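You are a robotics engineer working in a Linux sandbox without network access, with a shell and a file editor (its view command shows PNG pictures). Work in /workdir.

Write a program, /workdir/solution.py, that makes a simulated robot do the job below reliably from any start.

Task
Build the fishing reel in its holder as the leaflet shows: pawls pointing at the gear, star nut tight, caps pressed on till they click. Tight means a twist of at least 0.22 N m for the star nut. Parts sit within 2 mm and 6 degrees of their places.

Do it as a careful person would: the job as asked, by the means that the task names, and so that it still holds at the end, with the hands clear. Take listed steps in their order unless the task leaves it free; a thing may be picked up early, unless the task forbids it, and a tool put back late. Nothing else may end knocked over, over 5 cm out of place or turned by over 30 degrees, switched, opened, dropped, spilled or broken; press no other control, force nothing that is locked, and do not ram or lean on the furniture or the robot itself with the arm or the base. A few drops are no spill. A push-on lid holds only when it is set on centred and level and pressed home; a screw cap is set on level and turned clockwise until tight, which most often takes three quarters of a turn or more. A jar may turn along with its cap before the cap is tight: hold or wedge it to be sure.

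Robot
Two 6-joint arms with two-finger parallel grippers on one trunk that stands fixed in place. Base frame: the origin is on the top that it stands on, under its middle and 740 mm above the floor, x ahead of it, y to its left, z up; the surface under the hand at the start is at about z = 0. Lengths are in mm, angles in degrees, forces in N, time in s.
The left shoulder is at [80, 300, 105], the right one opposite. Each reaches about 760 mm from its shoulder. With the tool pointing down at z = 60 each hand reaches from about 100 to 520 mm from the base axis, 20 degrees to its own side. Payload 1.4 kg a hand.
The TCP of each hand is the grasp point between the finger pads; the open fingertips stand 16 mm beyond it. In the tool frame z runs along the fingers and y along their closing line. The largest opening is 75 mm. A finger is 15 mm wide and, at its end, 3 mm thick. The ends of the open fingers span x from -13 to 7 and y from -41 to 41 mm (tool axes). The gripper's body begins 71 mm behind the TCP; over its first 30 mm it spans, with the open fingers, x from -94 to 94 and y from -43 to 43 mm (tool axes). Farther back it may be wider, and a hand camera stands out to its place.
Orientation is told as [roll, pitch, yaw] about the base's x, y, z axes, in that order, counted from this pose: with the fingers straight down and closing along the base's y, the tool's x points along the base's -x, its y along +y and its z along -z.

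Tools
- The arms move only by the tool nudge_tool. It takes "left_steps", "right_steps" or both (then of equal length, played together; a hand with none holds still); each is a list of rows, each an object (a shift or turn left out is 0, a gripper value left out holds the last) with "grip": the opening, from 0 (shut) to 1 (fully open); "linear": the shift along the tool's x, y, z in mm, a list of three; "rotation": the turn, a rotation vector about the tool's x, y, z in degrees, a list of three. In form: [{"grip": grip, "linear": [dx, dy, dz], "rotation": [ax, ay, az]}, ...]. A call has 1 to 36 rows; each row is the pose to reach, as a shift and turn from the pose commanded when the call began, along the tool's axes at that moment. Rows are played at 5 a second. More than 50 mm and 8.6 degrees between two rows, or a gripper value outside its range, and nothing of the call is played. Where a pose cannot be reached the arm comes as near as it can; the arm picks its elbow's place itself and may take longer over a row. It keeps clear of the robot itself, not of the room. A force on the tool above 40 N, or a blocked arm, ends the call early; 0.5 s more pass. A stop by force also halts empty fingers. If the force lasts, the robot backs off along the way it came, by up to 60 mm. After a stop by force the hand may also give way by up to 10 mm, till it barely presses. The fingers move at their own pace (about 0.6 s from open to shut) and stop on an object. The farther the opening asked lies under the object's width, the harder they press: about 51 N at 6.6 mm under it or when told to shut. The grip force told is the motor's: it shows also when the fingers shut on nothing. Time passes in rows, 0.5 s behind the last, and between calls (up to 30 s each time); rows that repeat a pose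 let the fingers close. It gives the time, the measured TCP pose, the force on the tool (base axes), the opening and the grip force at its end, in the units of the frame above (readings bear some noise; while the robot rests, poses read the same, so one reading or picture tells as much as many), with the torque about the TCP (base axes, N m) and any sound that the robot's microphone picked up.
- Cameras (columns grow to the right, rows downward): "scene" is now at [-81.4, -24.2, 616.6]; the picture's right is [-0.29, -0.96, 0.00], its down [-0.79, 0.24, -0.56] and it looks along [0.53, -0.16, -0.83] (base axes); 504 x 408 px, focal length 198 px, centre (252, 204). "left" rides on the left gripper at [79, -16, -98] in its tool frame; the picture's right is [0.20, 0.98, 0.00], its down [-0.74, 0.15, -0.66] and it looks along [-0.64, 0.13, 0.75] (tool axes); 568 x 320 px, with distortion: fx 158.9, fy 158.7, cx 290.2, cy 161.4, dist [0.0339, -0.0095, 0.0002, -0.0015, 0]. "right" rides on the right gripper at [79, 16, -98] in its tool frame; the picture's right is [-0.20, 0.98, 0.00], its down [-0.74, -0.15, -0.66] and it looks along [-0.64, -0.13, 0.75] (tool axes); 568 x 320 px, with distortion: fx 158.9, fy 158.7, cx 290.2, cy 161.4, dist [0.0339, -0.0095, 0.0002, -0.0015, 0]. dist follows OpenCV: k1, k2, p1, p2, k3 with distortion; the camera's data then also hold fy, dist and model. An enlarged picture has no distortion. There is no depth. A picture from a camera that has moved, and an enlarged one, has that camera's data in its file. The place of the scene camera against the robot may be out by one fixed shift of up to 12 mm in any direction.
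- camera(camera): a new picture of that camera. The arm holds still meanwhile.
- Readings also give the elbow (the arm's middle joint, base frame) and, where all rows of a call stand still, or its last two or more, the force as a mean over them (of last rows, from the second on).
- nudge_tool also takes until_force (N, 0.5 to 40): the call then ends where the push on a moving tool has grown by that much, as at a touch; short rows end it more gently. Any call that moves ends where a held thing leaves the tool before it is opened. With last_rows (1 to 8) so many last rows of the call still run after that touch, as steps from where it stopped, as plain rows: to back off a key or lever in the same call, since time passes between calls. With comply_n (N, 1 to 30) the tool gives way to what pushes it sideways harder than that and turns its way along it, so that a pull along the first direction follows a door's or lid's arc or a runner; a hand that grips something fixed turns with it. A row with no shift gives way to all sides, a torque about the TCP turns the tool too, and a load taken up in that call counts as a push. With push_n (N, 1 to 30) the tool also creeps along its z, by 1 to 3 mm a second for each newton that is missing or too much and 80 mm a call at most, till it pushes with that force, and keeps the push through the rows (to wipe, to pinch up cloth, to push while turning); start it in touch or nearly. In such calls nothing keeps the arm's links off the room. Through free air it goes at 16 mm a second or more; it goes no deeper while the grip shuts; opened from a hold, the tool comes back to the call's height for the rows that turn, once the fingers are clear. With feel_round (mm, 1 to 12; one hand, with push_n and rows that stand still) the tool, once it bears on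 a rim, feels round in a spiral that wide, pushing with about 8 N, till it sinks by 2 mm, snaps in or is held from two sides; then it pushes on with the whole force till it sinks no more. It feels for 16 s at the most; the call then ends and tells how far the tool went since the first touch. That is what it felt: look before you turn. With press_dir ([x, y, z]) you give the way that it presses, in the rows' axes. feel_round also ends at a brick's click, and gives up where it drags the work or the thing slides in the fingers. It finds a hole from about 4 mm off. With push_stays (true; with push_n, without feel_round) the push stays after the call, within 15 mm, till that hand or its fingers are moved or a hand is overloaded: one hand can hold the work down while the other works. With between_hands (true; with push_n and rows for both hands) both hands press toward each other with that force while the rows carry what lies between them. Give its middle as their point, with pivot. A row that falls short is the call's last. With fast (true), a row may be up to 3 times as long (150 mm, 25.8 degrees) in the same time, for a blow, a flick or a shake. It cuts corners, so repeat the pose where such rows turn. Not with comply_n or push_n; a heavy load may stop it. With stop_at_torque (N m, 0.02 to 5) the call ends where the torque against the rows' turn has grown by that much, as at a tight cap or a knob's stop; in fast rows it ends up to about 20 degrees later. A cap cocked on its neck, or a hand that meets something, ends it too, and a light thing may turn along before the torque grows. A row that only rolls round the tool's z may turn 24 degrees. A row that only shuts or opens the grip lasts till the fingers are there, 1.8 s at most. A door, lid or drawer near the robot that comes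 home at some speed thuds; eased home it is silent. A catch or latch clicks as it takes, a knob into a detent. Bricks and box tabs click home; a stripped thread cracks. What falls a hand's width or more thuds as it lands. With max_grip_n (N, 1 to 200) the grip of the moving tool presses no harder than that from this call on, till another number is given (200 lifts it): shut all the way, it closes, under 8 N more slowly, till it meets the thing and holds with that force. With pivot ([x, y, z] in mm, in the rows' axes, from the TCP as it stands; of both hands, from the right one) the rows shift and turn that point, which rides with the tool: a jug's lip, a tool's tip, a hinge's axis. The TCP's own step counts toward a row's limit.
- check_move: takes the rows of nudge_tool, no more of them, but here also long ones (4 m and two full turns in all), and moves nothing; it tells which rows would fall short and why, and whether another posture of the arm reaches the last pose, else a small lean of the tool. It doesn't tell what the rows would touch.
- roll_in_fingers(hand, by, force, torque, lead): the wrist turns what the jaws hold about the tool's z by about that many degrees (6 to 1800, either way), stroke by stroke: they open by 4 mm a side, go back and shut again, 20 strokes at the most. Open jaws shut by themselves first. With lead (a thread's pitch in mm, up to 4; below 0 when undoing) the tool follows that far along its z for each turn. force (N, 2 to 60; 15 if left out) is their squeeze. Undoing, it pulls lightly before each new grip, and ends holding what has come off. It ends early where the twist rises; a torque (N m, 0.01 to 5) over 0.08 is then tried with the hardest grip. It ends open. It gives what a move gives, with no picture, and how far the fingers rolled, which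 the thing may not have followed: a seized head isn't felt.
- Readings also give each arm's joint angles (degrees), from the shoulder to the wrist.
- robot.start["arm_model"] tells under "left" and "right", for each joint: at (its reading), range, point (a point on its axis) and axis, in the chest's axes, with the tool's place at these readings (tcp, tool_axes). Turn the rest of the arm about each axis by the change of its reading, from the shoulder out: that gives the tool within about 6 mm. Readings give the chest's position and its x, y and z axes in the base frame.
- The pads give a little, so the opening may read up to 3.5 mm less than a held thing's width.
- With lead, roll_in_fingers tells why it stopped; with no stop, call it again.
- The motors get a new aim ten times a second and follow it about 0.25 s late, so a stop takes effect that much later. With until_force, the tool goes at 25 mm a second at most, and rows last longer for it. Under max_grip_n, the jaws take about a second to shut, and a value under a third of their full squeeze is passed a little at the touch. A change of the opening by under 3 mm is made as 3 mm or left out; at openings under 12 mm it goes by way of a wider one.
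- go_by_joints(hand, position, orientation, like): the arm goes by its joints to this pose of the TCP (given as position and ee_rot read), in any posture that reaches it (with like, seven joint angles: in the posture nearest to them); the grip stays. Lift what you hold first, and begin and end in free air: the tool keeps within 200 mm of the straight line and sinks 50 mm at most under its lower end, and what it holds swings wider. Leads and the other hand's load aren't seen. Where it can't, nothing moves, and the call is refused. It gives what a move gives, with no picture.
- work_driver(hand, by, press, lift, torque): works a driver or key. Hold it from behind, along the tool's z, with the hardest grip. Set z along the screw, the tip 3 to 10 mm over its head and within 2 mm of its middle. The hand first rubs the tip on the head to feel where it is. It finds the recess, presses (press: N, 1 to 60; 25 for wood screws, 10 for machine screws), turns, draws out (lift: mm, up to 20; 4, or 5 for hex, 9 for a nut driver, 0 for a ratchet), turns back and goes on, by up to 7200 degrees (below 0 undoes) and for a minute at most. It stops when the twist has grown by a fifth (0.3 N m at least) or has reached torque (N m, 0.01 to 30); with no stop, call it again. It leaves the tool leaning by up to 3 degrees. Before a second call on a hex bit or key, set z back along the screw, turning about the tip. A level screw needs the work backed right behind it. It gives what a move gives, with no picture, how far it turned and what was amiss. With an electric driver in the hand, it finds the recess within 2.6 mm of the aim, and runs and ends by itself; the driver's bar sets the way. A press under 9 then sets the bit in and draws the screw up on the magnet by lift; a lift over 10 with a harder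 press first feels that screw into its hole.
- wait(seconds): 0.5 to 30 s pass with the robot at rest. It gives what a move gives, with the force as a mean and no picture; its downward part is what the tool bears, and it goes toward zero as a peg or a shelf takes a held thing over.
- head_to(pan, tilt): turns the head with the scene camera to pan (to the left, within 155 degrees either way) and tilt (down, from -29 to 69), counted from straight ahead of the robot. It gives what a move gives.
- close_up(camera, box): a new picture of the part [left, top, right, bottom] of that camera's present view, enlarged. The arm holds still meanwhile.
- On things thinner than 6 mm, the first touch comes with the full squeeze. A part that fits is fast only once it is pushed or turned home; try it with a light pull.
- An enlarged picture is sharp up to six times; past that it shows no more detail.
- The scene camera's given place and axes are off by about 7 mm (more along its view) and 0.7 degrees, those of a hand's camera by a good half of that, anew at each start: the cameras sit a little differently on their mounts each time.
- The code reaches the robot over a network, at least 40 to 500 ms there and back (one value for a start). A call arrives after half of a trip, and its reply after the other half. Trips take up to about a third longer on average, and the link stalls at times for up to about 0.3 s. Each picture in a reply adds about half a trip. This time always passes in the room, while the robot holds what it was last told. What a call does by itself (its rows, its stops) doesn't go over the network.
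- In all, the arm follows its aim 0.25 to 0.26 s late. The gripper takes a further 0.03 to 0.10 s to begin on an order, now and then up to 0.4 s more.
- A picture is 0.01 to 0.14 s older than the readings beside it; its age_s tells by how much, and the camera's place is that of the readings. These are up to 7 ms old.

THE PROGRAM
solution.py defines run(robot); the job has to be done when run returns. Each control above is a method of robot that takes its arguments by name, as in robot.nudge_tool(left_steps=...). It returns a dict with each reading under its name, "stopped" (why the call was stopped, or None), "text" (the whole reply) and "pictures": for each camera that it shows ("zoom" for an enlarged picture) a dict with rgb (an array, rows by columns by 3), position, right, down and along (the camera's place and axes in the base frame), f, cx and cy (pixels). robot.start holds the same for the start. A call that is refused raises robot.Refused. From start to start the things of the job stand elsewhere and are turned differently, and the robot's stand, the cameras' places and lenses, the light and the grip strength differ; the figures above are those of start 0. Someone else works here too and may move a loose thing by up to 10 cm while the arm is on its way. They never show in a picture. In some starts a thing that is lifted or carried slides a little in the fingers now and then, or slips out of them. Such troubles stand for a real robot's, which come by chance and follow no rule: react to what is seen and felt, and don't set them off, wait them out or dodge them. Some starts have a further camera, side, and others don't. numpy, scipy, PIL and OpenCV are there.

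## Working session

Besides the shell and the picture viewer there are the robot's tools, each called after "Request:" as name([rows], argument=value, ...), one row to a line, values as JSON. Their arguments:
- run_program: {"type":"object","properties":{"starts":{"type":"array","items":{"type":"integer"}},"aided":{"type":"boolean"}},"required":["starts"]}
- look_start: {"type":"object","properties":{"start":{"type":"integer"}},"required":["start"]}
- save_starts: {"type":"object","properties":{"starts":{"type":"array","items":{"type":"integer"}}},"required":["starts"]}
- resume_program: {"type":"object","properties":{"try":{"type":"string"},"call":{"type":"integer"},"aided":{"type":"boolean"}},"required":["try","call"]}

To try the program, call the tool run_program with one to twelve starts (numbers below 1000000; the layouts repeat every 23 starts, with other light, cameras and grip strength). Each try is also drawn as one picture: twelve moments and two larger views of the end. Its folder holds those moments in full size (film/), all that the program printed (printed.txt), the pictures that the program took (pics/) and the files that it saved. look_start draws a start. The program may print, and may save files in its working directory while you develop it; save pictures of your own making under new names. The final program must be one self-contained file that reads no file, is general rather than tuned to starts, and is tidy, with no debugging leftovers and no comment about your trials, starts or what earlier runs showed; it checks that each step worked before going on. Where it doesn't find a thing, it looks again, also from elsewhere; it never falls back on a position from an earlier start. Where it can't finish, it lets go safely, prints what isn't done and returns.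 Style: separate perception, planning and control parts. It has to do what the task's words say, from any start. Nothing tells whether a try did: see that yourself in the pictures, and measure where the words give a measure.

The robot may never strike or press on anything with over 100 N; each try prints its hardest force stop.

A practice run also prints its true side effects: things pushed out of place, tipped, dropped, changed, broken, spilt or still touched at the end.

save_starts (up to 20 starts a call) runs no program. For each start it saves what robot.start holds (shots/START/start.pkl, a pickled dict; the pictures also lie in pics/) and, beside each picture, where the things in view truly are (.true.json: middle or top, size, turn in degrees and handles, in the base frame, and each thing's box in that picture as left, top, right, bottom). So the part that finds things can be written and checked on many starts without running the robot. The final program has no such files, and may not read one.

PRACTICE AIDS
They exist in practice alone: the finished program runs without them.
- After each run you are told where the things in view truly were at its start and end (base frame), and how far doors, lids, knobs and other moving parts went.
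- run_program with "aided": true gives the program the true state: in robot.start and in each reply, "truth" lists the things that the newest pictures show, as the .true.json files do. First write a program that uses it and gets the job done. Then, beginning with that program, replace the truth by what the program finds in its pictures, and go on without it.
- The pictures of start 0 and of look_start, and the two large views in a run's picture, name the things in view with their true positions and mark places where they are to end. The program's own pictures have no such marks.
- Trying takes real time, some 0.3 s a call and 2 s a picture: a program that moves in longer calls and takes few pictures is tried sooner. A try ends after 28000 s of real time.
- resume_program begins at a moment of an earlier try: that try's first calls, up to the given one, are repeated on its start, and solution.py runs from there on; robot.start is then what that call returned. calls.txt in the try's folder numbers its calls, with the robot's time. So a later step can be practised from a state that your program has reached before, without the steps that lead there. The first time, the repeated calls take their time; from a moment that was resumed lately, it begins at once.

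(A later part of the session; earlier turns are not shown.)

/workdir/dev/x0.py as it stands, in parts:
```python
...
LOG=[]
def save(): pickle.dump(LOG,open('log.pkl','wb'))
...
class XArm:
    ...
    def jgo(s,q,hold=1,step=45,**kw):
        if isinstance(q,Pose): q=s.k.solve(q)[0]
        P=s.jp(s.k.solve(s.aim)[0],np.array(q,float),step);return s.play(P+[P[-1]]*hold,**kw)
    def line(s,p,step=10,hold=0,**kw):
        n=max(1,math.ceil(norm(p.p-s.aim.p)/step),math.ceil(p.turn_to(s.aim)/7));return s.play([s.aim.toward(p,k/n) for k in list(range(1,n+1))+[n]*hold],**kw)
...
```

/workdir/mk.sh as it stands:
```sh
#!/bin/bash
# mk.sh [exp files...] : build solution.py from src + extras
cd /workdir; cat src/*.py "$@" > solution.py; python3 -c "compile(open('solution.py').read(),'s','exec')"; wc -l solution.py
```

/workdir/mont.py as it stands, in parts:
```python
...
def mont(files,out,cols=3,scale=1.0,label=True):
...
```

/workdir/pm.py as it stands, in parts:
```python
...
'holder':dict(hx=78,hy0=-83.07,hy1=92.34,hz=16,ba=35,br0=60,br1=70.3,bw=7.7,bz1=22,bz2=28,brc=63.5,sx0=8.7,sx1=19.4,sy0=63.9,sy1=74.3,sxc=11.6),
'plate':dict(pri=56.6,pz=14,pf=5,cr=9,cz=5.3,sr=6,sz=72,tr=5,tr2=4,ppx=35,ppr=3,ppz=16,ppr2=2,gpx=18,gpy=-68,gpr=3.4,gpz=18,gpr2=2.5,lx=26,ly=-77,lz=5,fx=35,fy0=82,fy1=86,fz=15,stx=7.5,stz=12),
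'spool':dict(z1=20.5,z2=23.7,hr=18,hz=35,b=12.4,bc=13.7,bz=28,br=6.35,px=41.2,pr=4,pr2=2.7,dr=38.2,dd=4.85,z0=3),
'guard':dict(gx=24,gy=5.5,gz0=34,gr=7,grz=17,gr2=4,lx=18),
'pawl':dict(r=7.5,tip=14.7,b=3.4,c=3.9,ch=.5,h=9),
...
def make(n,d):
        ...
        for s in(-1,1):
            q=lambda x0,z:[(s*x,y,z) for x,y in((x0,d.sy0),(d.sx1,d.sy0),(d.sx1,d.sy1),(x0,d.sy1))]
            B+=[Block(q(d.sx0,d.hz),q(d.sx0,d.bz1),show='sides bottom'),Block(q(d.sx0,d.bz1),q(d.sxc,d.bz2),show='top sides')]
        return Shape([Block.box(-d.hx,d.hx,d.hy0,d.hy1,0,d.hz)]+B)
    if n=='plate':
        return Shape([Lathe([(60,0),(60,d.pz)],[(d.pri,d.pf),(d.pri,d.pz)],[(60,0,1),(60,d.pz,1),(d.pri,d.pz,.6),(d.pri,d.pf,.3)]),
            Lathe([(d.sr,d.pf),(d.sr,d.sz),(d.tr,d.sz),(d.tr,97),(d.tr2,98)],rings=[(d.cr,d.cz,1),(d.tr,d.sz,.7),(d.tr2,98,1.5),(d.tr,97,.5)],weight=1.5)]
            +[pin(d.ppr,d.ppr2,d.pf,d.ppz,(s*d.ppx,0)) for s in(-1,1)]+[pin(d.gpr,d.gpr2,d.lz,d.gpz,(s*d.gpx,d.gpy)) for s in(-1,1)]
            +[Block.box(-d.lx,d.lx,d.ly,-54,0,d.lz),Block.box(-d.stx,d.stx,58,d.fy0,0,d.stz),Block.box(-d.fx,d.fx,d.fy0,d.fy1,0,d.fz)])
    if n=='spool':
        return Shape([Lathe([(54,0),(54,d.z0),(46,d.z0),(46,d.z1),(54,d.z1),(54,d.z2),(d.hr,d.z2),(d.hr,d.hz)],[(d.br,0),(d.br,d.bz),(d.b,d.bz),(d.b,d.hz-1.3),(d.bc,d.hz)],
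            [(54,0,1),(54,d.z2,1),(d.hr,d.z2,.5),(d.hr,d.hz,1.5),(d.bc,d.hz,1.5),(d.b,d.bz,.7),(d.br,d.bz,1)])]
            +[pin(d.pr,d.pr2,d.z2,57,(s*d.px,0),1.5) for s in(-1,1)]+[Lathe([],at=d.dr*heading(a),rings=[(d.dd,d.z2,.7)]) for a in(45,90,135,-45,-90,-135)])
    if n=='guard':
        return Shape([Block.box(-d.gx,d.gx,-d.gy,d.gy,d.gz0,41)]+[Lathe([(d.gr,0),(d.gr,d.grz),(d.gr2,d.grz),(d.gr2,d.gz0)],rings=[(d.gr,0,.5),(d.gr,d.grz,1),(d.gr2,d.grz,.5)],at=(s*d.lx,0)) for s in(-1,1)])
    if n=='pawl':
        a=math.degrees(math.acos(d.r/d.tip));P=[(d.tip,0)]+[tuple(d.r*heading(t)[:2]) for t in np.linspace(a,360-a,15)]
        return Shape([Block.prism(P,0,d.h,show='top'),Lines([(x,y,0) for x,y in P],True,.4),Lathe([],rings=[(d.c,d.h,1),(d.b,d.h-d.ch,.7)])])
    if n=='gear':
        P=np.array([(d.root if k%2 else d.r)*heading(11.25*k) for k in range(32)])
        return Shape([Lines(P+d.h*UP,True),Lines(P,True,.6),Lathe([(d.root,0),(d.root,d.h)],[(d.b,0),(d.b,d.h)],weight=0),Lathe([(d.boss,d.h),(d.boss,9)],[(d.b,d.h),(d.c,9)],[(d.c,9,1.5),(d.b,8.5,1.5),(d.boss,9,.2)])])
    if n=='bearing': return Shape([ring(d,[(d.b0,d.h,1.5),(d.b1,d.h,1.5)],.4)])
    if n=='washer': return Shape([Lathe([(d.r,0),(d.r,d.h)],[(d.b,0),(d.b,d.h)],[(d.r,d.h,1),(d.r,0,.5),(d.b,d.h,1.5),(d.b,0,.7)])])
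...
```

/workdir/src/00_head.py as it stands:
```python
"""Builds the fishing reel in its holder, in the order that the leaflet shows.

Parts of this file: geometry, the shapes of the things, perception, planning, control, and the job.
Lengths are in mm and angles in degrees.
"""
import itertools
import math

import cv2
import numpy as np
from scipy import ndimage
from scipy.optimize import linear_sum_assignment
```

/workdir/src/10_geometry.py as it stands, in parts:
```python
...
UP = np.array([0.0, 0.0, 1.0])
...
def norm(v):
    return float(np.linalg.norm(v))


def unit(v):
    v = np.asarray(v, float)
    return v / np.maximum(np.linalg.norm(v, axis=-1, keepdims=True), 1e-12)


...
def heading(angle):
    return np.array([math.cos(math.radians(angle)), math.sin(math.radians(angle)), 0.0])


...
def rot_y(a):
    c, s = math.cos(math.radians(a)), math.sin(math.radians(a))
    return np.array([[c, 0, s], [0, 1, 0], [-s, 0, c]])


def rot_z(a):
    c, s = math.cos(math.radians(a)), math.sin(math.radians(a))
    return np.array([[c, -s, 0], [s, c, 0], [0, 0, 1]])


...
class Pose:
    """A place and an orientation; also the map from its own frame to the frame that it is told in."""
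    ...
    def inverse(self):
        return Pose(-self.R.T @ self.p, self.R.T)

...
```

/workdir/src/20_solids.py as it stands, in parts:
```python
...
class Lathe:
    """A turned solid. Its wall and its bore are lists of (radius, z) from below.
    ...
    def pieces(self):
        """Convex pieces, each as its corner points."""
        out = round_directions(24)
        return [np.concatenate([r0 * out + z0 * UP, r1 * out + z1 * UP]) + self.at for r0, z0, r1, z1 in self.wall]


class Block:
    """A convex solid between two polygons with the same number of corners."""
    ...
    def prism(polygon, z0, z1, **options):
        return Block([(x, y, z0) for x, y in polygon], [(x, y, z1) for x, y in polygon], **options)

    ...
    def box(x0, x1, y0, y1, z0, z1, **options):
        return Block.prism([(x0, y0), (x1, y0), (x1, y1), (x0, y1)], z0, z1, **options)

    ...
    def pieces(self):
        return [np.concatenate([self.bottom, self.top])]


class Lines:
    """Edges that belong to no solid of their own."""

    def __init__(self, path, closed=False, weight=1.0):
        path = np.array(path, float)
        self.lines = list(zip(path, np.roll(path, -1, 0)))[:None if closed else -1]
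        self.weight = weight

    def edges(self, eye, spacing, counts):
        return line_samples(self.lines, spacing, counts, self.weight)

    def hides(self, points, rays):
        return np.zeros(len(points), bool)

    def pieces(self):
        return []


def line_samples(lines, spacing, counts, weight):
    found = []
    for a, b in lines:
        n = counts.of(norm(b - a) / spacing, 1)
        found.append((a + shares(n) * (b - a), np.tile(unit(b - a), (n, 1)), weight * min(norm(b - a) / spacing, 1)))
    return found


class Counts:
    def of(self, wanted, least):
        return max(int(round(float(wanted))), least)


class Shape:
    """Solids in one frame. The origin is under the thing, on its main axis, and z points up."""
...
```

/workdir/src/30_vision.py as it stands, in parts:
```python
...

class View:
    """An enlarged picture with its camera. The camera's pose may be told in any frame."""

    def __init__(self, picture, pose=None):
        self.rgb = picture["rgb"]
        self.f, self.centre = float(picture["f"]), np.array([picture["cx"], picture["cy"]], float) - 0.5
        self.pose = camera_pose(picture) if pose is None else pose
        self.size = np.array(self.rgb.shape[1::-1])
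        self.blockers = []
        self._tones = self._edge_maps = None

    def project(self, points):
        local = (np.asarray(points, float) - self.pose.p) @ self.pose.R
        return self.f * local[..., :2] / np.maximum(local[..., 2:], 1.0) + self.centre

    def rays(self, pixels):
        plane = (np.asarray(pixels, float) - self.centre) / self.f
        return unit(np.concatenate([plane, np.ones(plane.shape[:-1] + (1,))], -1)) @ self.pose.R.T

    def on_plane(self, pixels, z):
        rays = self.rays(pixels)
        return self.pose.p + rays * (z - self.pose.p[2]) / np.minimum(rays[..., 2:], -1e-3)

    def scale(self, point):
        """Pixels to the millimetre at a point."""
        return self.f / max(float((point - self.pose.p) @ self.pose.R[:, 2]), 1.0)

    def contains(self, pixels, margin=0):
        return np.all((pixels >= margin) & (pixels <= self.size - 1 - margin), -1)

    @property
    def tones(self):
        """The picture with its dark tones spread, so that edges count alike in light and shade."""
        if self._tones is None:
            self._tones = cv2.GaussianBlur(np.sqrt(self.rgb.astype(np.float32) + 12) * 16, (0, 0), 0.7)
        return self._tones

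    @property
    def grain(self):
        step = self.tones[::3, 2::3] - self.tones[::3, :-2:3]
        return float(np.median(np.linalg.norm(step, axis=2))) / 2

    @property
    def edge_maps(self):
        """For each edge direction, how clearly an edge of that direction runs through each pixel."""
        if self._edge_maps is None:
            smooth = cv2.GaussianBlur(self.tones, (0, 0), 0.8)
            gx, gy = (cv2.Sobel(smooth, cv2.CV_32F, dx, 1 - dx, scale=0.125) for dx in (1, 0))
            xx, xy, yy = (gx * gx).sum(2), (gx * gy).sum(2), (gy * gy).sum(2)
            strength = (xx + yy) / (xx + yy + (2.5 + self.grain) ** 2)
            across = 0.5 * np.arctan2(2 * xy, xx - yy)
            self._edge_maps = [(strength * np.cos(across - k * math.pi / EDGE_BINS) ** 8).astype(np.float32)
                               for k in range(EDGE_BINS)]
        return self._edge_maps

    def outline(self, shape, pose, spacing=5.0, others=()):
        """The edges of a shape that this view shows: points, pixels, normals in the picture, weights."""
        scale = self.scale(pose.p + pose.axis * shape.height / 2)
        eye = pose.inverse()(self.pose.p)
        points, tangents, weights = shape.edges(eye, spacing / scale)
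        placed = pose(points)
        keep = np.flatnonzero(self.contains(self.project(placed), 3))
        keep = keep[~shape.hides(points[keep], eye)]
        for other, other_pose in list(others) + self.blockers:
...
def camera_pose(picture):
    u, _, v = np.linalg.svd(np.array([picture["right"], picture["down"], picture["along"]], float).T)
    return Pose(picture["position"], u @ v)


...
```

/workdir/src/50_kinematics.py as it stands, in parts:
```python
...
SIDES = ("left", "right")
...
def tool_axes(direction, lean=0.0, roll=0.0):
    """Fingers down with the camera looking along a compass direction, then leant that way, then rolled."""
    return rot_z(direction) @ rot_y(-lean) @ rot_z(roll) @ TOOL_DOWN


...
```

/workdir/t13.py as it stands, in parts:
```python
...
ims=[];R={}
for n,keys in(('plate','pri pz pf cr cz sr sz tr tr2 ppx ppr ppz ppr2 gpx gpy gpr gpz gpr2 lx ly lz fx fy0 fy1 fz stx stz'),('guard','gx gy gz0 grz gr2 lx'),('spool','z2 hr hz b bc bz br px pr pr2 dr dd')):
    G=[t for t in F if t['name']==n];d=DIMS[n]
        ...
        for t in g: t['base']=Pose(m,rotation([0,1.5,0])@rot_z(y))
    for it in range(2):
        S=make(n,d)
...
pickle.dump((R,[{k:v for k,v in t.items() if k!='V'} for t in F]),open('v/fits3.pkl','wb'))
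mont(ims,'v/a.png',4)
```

View /workdir/v/a.png

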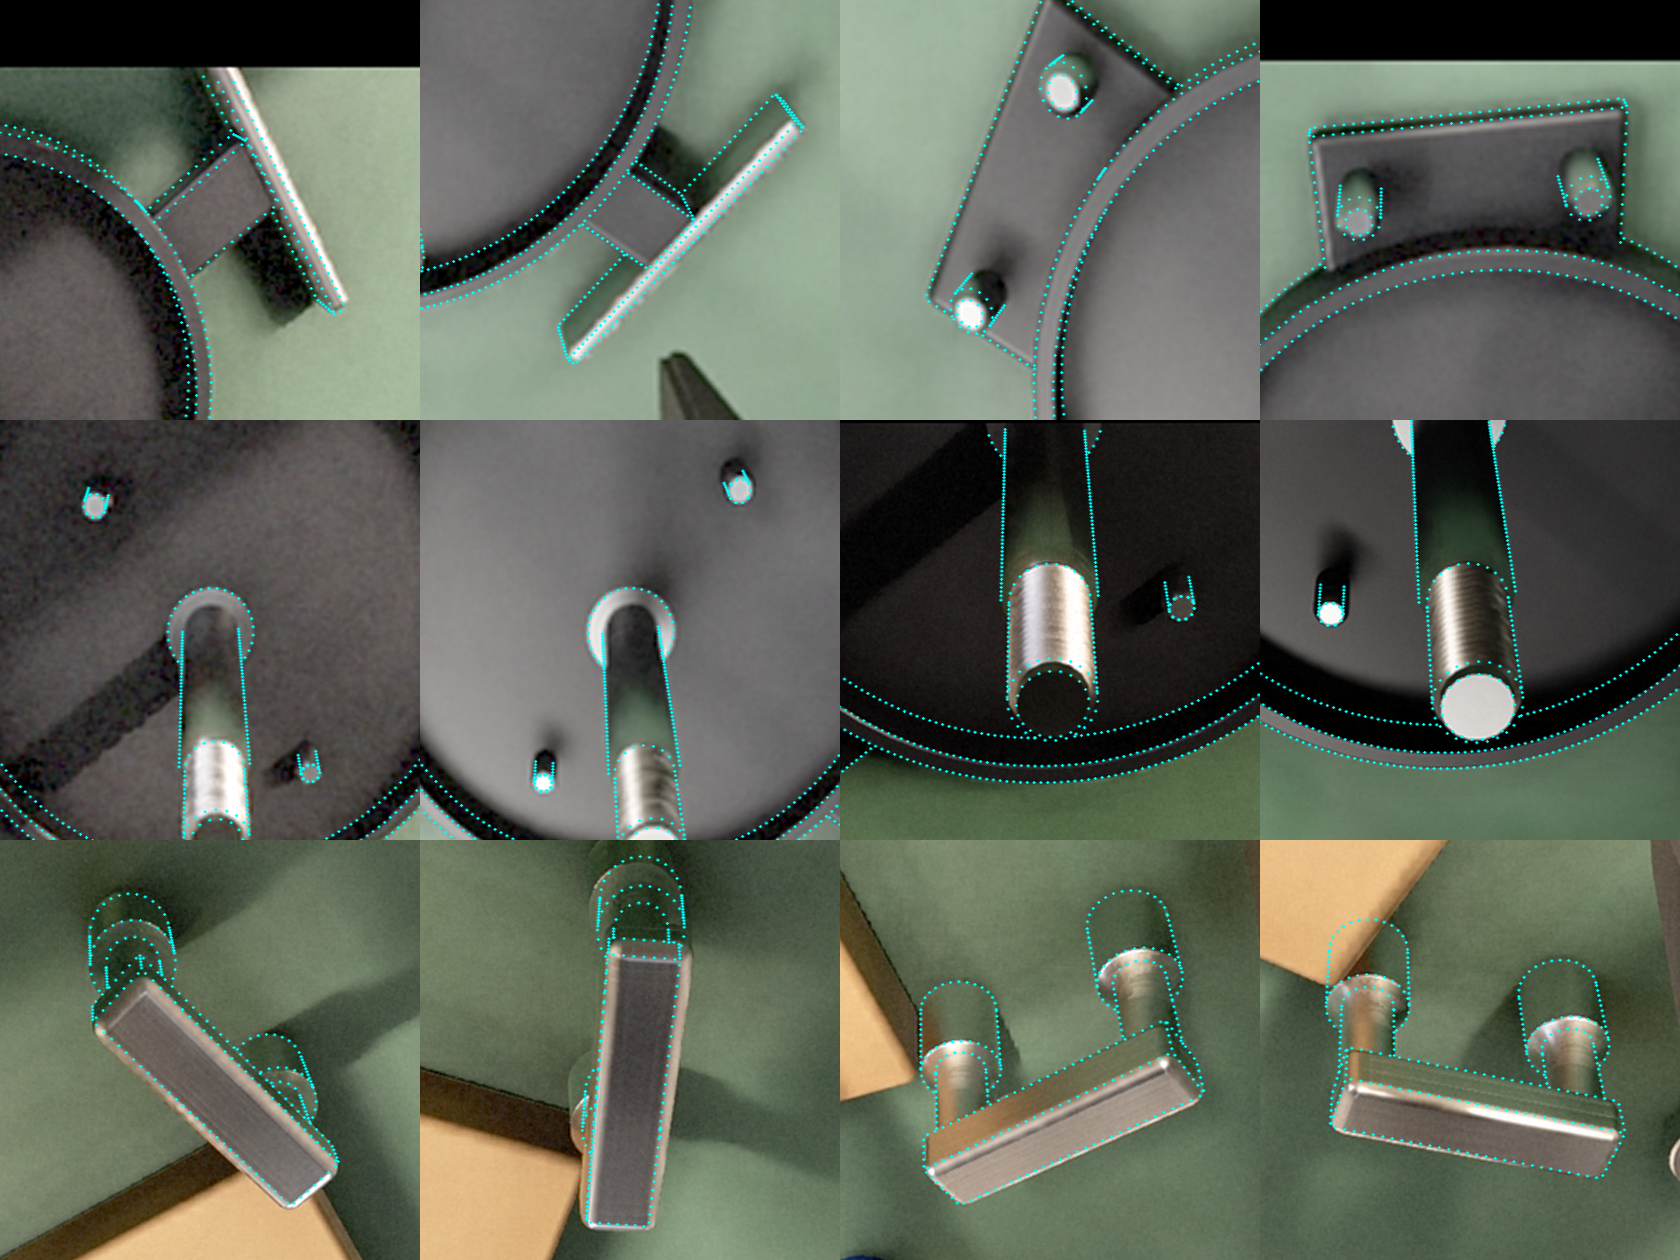

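```bash
cd /workdir && python3 - <<'E'
s=open('src/20_solids.py').read()
a=s.index('class Lines:')
s=s[:a]+'''class Bar(Block):
    """A box with rounded edges. What shows of it is its outline and the border of its flat top."""

    def __init__(self, x0, x1, y0, y1, z0, z1, rounded, weight=1.0):
        self.core, solid = (Block.box(x0 + d, x1 - d, y0 + d, y1 - d, z0 + d, z1 - d) for d in (rounded, 0.43 * rounded))
        super().__init__(solid.bottom, solid.top, weight)
        self.rounded = rounded

    def edges(self, eye, spacing, counts):
        outline, corners = [], self.core.pieces()[0]
        for (a, b), sign in itertools.product(self.core.lines, (-1, 1)):
            out = sign * unit(np.cross(b - a, eye - a))
            out = unit(out + self.rounded / norm(eye - a) * unit(eye - a))
            if counts.of(((corners - a) @ out).max() < 1e-6, 0):
                outline.append((a + self.rounded * out, b + self.rounded * out))
        border = [(a + self.rounded * UP, b + self.rounded * UP) for a, b in self.core.lines[:4]]
        return (line_samples(outline, spacing, counts, self.weight)
                + line_samples(border, spacing, counts, 0.4 * self.weight))


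'''+s[a:]
open('src/20_solids.py','w').write(s)
s=open('pm.py').read()
s=s.replace("Shape([Block.box(-d.gx,d.gx,-d.gy,d.gy,d.gz0,41)]+[Lathe([(d.gr,0),(d.gr,d.grz),(d.gr2,d.grz),(d.gr2,d.gz0)],rings=[(d.gr,0,.5),(d.gr,d.grz,1),(d.gr2,d.grz,.5)]","Shape([Bar(-d.gx,d.gx,-d.gy,d.gy,d.gz0,41,d.f,1.5)]+[Lathe([(d.gr,0),(d.gr,d.grz),(d.gr2,d.grz),(d.gr2,d.gz0)],rings=[(d.gr,0,.5),(d.gr,d.grz,1)]")
s=s.replace("gx=24,gy=5.5,gz0=34,gr=7,grz=17,gr2=4,lx=18","gx=23,gy=6,gz0=33,gr=6.8,grz=16,gr2=4.4,lx=18,f=1.8")
s=s.replace("Block.box(-d.fx,d.fx,d.fy0,d.fy1,0,d.fz)","Bar(-d.fx,d.fx,d.fy0,d.fy1,0,d.fz,1.6)")
s=s.replace("'plate':dict(pri=56.6,pz=14,pf=5,cr=9,cz=5.3,sr=6,sz=72,tr=5,tr2=4,ppx=35,ppr=3,ppz=16,ppr2=2,gpx=18,gpy=-68,gpr=3.4,gpz=18,gpr2=2.5,lx=26,ly=-77,lz=5,fx=35,fy0=82,fy1=86,fz=15,stx=7.5,stz=12)","'plate':dict(pri=56.65,pz=15.2,pf=5.5,cr=9.05,cz=6.8,sr=6,sz=72.7,tr=5,tr2=4,ppx=35,ppr=3,ppz=16.65,ppr2=2,gpx=18,gpy=-68.2,gpr=3.45,gpz=19.65,gpr2=2.1,lx=25.7,ly=-76.9,lz=4.6,fx=34,fy0=81,fy1=85,fz=16,stx=7,stz=12.2)")
open('pm.py','w').write(s)
s=open('t13.py').read()
s=s.replace("for n,keys in((","for n,keys in[(").replace("'pri pz pf cr cz sr sz tr tr2 ppx ppr ppz ppr2 gpx gpy gpr gpz gpr2 lx ly lz fx fy0 fy1 fz stx stz'","'fx fy0 fy1 fz'").replace("'gx gy gz0 grz gr2 lx'),('spool','z2 hr hz b bc bz br px pr pr2 dr dd')):","'gx gy gz0 grz gr2 gr f')]:").replace("range(2)","range(1)").replace("mont(ims,","mont(ims[8:],").replace("fits3","fits4")
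open('t13.py','w').write(s)
E
python3 t13.py
```

```text
[0.64 0.64 0.6  0.63 0.61 0.65 0.4  0.68 0.66 0.7  0.65 0.65 0.6  0.69 0.38]
score 0.621 fx=33.80(0.34) fy0=81.01(0.03) fy1=84.45(0.04) fz=14.53(0.05)
[0.6  0.57 0.59 0.58 0.56 0.56]
score 0.622 gx=22.70(0.05) gy=5.85(0.03) gz0=32.10(0.07) grz=15.35(0.06) gr2=4.48(0.03) gr=7.08(0.02) f=1.64(0.03)
```

```bash
cd /workdir && cat > src/25_parts.py <<'E'

# ======================================================================================================
# The things of the job, and the hand
# ======================================================================================================

SPINDLE_TOP = 98.0
PAWL_PIN, PAWL_PIN_TOP = 35.0, 16.7
GUARD_PINS, GUARD_PIN_TOP = -68.2, 19.7
HANDLE_PIN, HANDLE_PIN_TOP = 41.2, 57.0
HOLDER_TOP = 16.0
REST_TOP = 15.0
FINGERTIP = 16.0


def pin(radius, chamfer, z0, z1, at):
    return Lathe([(radius, z0), (radius, z1 - chamfer), (radius - chamfer, z1)],
                 rings=[(radius - chamfer, z1, 1.5), (radius, z1 - chamfer, 0.4)], at=at, weight=1.8)


def bush(radius, height, bevel, bore, mouth, foot=1.0, printed=()):
    """A plain ring with a bevelled rim and a countersunk bore; foot tells how well its lower edge shows."""
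    wall = [(radius, 0), (radius, height - bevel), (radius - bevel, height)]
    hole = [(bore, 0), (bore, height - mouth + bore), (mouth, height)]
    rings = [(radius, 0, foot)] + [(r, z, 1.0) for r, z in wall[1:] + hole[1:]] + [(r, height, 1.5) for r in printed]
    return Shape([Lathe(wall, hole, rings)])


def guide_block(axes, inner, outer, sides, top_inner):
    def level(start, z):
        return [axes @ [r, w, z] for r, w in ((start, sides[0]), (outer, sides[0]), (outer, sides[1]), (start, sides[1]))]
    return [Block(level(inner, HOLDER_TOP), level(inner, 22), show="sides bottom"),
            Block(level(inner, 22), level(top_inner, 28), show="top sides")]


def holder_shape():
    solids = [Block.box(-78, 78, -83.1, 92.3, 0, HOLDER_TOP)]
    for direction in (35, 145, 215, 325):
        solids += guide_block(rot_z(direction), 60.0, 70.3, (-7.7, 7.7), 63.5)
    for sign in (-1, 1):
        solids += guide_block(np.diag([sign, 1, 1]), 8.7, 19.4, (63.9, 74.3), 11.6)
    return Shape(solids)


def plate_shape():
    dish = Lathe([(60, 0), (60, 15.2)], [(56.65, 5.5), (56.65, 15.2)],
                 [(60, 0, 1), (60, 15.2, 1), (56.65, 15.2, 0.6), (56.65, 5.5, 0.3)])
    spindle = Lathe([(6, 5.5), (6, 72.7), (5, 72.7), (5, 97), (4, SPINDLE_TOP)], weight=1.5,
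                    rings=[(9.05, 6.8, 1), (5, 72.7, 0.7), (5, 97, 0.5), (4, SPINDLE_TOP, 1.5)])
    pins = [pin(3.0, 1.0, 5.5, PAWL_PIN_TOP, (s * PAWL_PIN, 0)) for s in (-1, 1)]
    pins += [pin(3.45, 1.35, 4.6, GUARD_PIN_TOP, (s * 18, GUARD_PINS)) for s in (-1, 1)]
    lug, stem = Block.box(-25.7, 25.7, -76.9, -54, 0, 4.6), Block.box(-7, 7, 58, 81, 0, 12.2)
    return Shape([dish, spindle, lug, stem, Bar(-34, 34, 81, 84.6, 0, 15, 1.6, 0.7)] + pins)


def spool_shape():
    body = Lathe([(54, 0), (54, 3), (46, 3), (46, 20.5), (54, 20.5), (54, 23.65), (17.9, 23.65), (17.9, 36)],
                 [(6.4, 0), (6.4, 27.7), (12.5, 27.7), (12.5, 34.8), (13.7, 36)],
                 [(54, 0, 1), (54, 23.65, 1), (17.9, 23.65, 0.5), (17.6, 36, 1.5), (13.7, 36, 1.5),
                  (12.5, 27.7, 0.7), (6.4, 27.7, 1)])
    pins = [pin(3.95, 1.3, 23.65, HANDLE_PIN_TOP, (s * HANDLE_PIN, 0)) for s in (-1, 1)]
    dots = [Lathe([], at=38.24 * heading(a), rings=[(4.85, 23.65, 0.7)]) for a in (45, 90, 135, 225, 270, 315)]
    return Shape([body] + pins + dots)


def guard_shape():
    legs = [Lathe([(7, 0), (7, 15.6), (4.45, 15.6), (4.45, 32.4)], rings=[(7, 0, 0.5), (7, 15.6, 1)], at=(s * 18, 0))
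            for s in (-1, 1)]
    return Shape([Bar(-22.8, 22.8, -5.9, 5.9, 32.3, 41, 1.65, 1.5)] + legs)


def pawl_shape():
    def teardrop(radius, z):
        start = math.degrees(math.acos(radius / 15.2))
        return [(15.2, 0, z)] + [radius * heading(a) + z * UP for a in np.linspace(start, 360 - start, 15)]
    return Shape([Block(teardrop(7.4, 0), teardrop(7.4, 9), show="top"), Lines(teardrop(7.6, 0), True, 0.4),
                  Lathe([], rings=[(3.87, 9, 1), (3.3, 8.4, 0.6)])])


def gear_shape():
    teeth = np.array([(16.2 if k % 2 else 18.5) * heading(11.25 * k) for k in range(32)])
    return Shape([Lines(teeth + 8.3 * UP, True), Lines(teeth, True, 0.6),
                  Lathe([(16.2, 0), (16.2, 8.3)], [(6.2, 0), (6.2, 8.3)], weight=0),
                  Lathe([(10, 8.3), (10, 9)], [(6.2, 8.3), (6.5, 9)], [(6.5, 9, 1.5), (6.15, 8.5, 1), (10, 9, 0.2)])])


def nut_shape():
    arm = np.array([(9, -4.4, 0), (20.3, -2.35, 0), (22, 0, 0), (20.3, 2.35, 0), (9, 4.4, 0)])
    hub = Lathe([(10.7, 0), (10.7, 11)], [(5.5, 0), (5.5, 11)], [(5.5, 11, 2), (10.7, 11, 0.4), (10.7, 0, 0.5)])
    return Shape([hub] + [Block.prism((arm @ rot_z(60 * k).T)[:, :2], 1.5, 10.5, show="top bottom") for k in range(6)])


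def washer_shape():
    return Shape([Lathe([(17, 0), (17, 3)], [(6.6, 0), (6.6, 3)], [(17, 3, 1), (17, 0, 0.5), (6.6, 3, 1.5), (6.6, 0, 0.7)])])


def cap_shape(radius):
    return Shape([Lathe([(radius, 0), (radius, 13)], rings=[(radius, 0, 1)], rounded=radius / 2)])


def rest_shape():
    return Shape([Block.box(-30, 30, -25, 25, 0, 5), Block.box(-6.8, 6.8, -25, 25, 5, REST_TOP)])


def finger_solids(gap):
    """Both fingers in the tool's frame: wedges with a flat side toward the camera."""
    levels = [(FINGERTIP, -6.2, 6.4, 2.5), (-12.2, -26.2, 7.2, 7.05), (-45, -49.5, 7.6, 20.4), (-71, -68, 12, 30)]
    solids = []
    for sign in (-1, 1):
        rings = [[(x, sign * (gap / 2 + y), z) for x, y in ((far, 0), (near, 0), (near, thick), (far, thick))]
                 for z, far, near, thick in levels]
        solids += [Block(a, b, weight=0) for a, b in zip(rings, rings[1:])]
        solids += [Lines([rings[2][2], rings[1][2], rings[0][2], rings[0][1], rings[0][0], rings[1][0], rings[2][0]])]
    return solids


@functools.lru_cache(maxsize=64)
def hand_shape(gap):
    half = max(45.0, gap / 2 + 32)
    return Shape(finger_solids(gap) + [Block.box(-94, 14, -half, half, -104, -71, weight=0)])
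E
sed -i 's/^import itertools/import functools\nimport itertools/' src/00_head.py
python3 - <<'E'
s=open('/workdir/src/30_vision.py').read()
a=s.index('class View:');b=s.index('    def project(self')
s=s[:a]+'''class View:
    """A picture without distortion, with its camera. The camera's pose may be told in any frame.

    The blockers are shapes with poses that stand in the way, such as the fingers.
    """

    def __init__(self, rgb, f, centre, pose, blockers=(), filled=None):
        self.rgb, self.f, self.centre, self.pose = rgb, f, np.array(centre, float), pose
        self.size = np.array(rgb.shape[1::-1])
        self.blockers = list(blockers)
        self.filled = np.ones(rgb.shape[:2], bool) if filled is None else filled
        self._tones = self._grain = self._edge_maps = None

    @staticmethod
    def stitched(pictures, pose, blockers=()):
        """One view from enlarged pictures that were taken from one place with the same enlargement."""
        f = float(pictures[0]["f"])
        centres = np.array([(p["cx"], p["cy"]) for p in pictures], float) - 0.5
        centre = centres[0] + np.ceil(centres.max(0) - centres[0])
        tile = np.array(pictures[0]["rgb"].shape[1::-1])
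        width, height = np.ceil((centre - centres).max(0)).astype(int) + tile
        rgb, filled = np.zeros((height, width, 3), np.uint8), np.zeros((height, width), bool)
        for picture, own in list(zip(pictures, centres))[::-1]:
            corner = np.floor(centre - own + 1e-6).astype(int)
            shift = np.hstack([np.eye(2), (centre - own - corner)[:, None]])
            area = np.s_[corner[1]:corner[1] + tile[1], corner[0]:corner[0] + tile[0]]
            rgb[area] = cv2.warpAffine(picture["rgb"], shift, tuple(map(int, tile)), flags=cv2.INTER_CUBIC,
                                       borderMode=cv2.BORDER_REPLICATE)
            filled[area] = True
        return View(rgb, f, centre, pose, blockers, filled)

    def around(self, points, margin, finest=None):
        """The part of the view that shows some points with a margin (mm), at most so many pixels to the mm."""
        pixels, scale = self.project(points), self.scale(np.mean(points, 0))
        low = np.clip(pixels.min(0) - margin * scale - 8, 0, self.size - 16).astype(int)
        high = np.clip(pixels.max(0) + margin * scale + 8, low + 16, self.size).astype(int)
        area = np.s_[low[1]:high[1], low[0]:high[0]]
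        part = View(self.rgb[area], self.f, self.centre - low, self.pose, self.blockers, self.filled[area])
        return part.shrunk(finest / scale) if finest and finest < 0.8 * scale else part

    def shrunk(self, factor):
        rgb, filled = (cv2.resize(a, None, fx=factor, fy=factor, interpolation=cv2.INTER_AREA)
                       for a in (self.rgb, self.filled.astype(np.float32)))
        return View(rgb, self.f * factor, (self.centre + 0.5) * factor - 0.5, self.pose, self.blockers, filled > 0.99)

    def moved(self, by):
        """The same view, told in another frame."""
        view = copy.copy(self)
        view.pose, view.blockers = by @ self.pose, [(shape, by @ pose) for shape, pose in self.blockers]
        return view

    def sample(self, image, pixels):
        at = np.clip(np.round(pixels), 0, self.size - 1).astype(int)
        return image[at[..., 1], at[..., 0]]

'''+s[b:]
s=s.replace("        return np.all((pixels >= margin) & (pixels <= self.size - 1 - margin), -1)","        return np.all((pixels >= margin) & (pixels <= self.size - 1 - margin), -1) & self.sample(self.filled, pixels)")
s=s.replace('''        step = self.tones[::3, 2::3] - self.tones[::3, :-2:3]
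        return float(np.median(np.linalg.norm(step, axis=2))) / 2''','''        if self._grain is None:
            steps = np.linalg.norm(self.tones[::3, 2::3] - self.tones[::3, :-2:3], axis=2)[self.filled[::3, 2::3]]
            self._grain = float(np.median(steps)) / 2 if steps.size else 1.0
        return self._grain''')
open('/workdir/src/30_vision.py','w').write(s)
s=open('/workdir/src/00_head.py').read().replace('import functools','import copy\nimport functools');open('/workdir/src/00_head.py','w').write(s)
E
cat > src/35_cameras.py <<'E'

# ======================================================================================================
# Perception: taking pictures
# ======================================================================================================


class Camera:
    """Takes enlarged pictures of wanted places and joins them into one view."""

    def __init__(self, robot, name):
        self.robot, self.name = robot, name
        picture = robot.start["pictures"][name]
        self.f, self.centre = float(picture["f"]), np.array([picture["cx"], picture["cy"]], float)
        self.size = np.array(picture["rgb"].shape[1::-1], float)
        self.bend = picture.get("dist", (0.0, 0.0))[:2]
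        self.told = camera_pose(picture)

    def pixels(self, pose, points):
        """Where points lie in the plain picture; those out of sight are left out."""
        local = pose.inverse()(np.atleast_2d(points))
        plane = local[:, :2] / np.maximum(local[:, 2:], 1e-3)
        spread = np.minimum((plane ** 2).sum(1, keepdims=True), 4.0)
        pixels = self.f * plane * (1 + self.bend[0] * spread + self.bend[1] * spread ** 2) + self.centre
        return pixels[(local[:, 2] > 1) & np.all((pixels > 0) & (pixels < self.size), 1)]

    def boxes(self, pixels, zoom):
        """Boxes of one enlargement that together cover some pixels."""
        tile = self.size / zoom
        low, high = pixels.min(0), pixels.max(0)
        counts = np.maximum(np.ceil((high - low - 0.07 * tile) / (0.93 * tile)), 1).astype(int)
        first = (low + high - tile - (counts - 1) * 0.93 * tile) / 2
        boxes = []
        for index in itertools.product(range(counts[0]), range(counts[1])):
            corner = np.clip(first + 0.93 * tile * index, 0, self.size - tile)
            if np.all((pixels >= corner) & (pixels <= corner + tile), 1).any():
                boxes.append([float(v) for v in (*corner, *(corner + tile))])
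        return boxes

    def take(self, pose, points, zoom):
        """Enlarged pictures that show the points, from a camera that is at about this pose."""
        pixels = self.pixels(pose, points)
        boxes = self.boxes(pixels, zoom) if len(pixels) else []
        return [self.robot.close_up(camera=self.name, box=box)["pictures"]["zoom"] for box in boxes]
E
cat > exp/e7.py <<'E'
def keep(tag,pics,**kw):
    if not pics: return
    v=View.stitched(pics,camera_pose(pics[0]))
    LOG.append(dict(tag=tag,png=cv2.imencode('.jpg',v.rgb[:,:,::-1],[1,97,cv2.IMWRITE_JPEG_SAMPLING_FACTOR,cv2.IMWRITE_JPEG_SAMPLING_FACTOR_444])[1],filled=cv2.imencode('.png',v.filled.astype('u1'))[1],f=v.f,centre=v.centre,pose=(v.pose.p,v.pose.R),n=len(pics),fs=[p['f'] for p in pics],**kw))
def run(robot):
    A={s:XArm(robot,s) for s in SIDES};C={c:Camera(robot,c) for c in robot.start['pictures']}
    G=np.array([(x,y,0) for x in range(-160,880,20) for y in range(-1000,1001,20)],float)
    G=G[np.minimum(*[np.hypot(G[:,0]-60,G[:,1]-y) for y in(300,-300)])<800];G=G[(G[:,0]>-40)|(abs(G[:,1])<300)]
    TR={}
    def tr():
        for c in C:
            for t in (robot.camera(camera=c).get('truth') or []): TR[t['name'],tuple(t['centre'])]=t
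    def hand(a,tag,P,z): keep(tag,C[a.side].take(a.pose@a.mount,P,z),side=a.side,tool=(a.pose.p,a.pose.R),gap=a.last[a.side+'_finger_gap'])
    def station(a,d,r=200,z=205,lean=26): return Pose(a.k.base*[1,1,0]+r*heading(d*a.k.sign)+z*UP,tool_axes(d*a.k.sign,lean))
    for s,a in A.items():
        a.line(Pose(a.aim.p*[1,1,0]+[0,0,max(a.aim.p[2],175)],rot_y(-20)@a.aim.R),step=30)
        for i,d in enumerate((-20,-70,-105,25,70)):
            a.jgo(station(a,d,200 if d>-100 else 150))
            if i==0: hand(a,'fingers',a.pose([[0,-50,20],[0,50,20],[0,-50,-40],[0,50,-40]]),2.0)
            hand(a,'station',G[np.hypot(*(G-a.k.base)[:,:2].T)<800],4)
            for t in (robot.camera(camera=s).get('truth') or []): TR[t['name'],tuple(t['centre'])]=t
    if 'head pan, tilt' in robot.start:
        for pan in(-30,30):
            robot.head_to(pan=pan,tilt=60);r=robot.camera(camera='scene')
            for t in (r.get('truth') or []): TR[t['name'],tuple(t['centre'])]=t
            keep('head',C['scene'].take(camera_pose(r['pictures']['scene']),G[G[:,1]*np.sign(pan)>-120],4))
    else: keep('fixed',C['scene'].take(C['scene'].told,G,6))
    if 'side' in C: keep('side',C['side'].take(C['side'].told,G,6))
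    tr();LOG.append(dict(tag='truth',things=list(TR.values())))
    print(len(TR),[e.get('n') for e in LOG]);save()
E
./mk.sh dev/x0.py exp/e7.py
```

```text
878 solution.py
```

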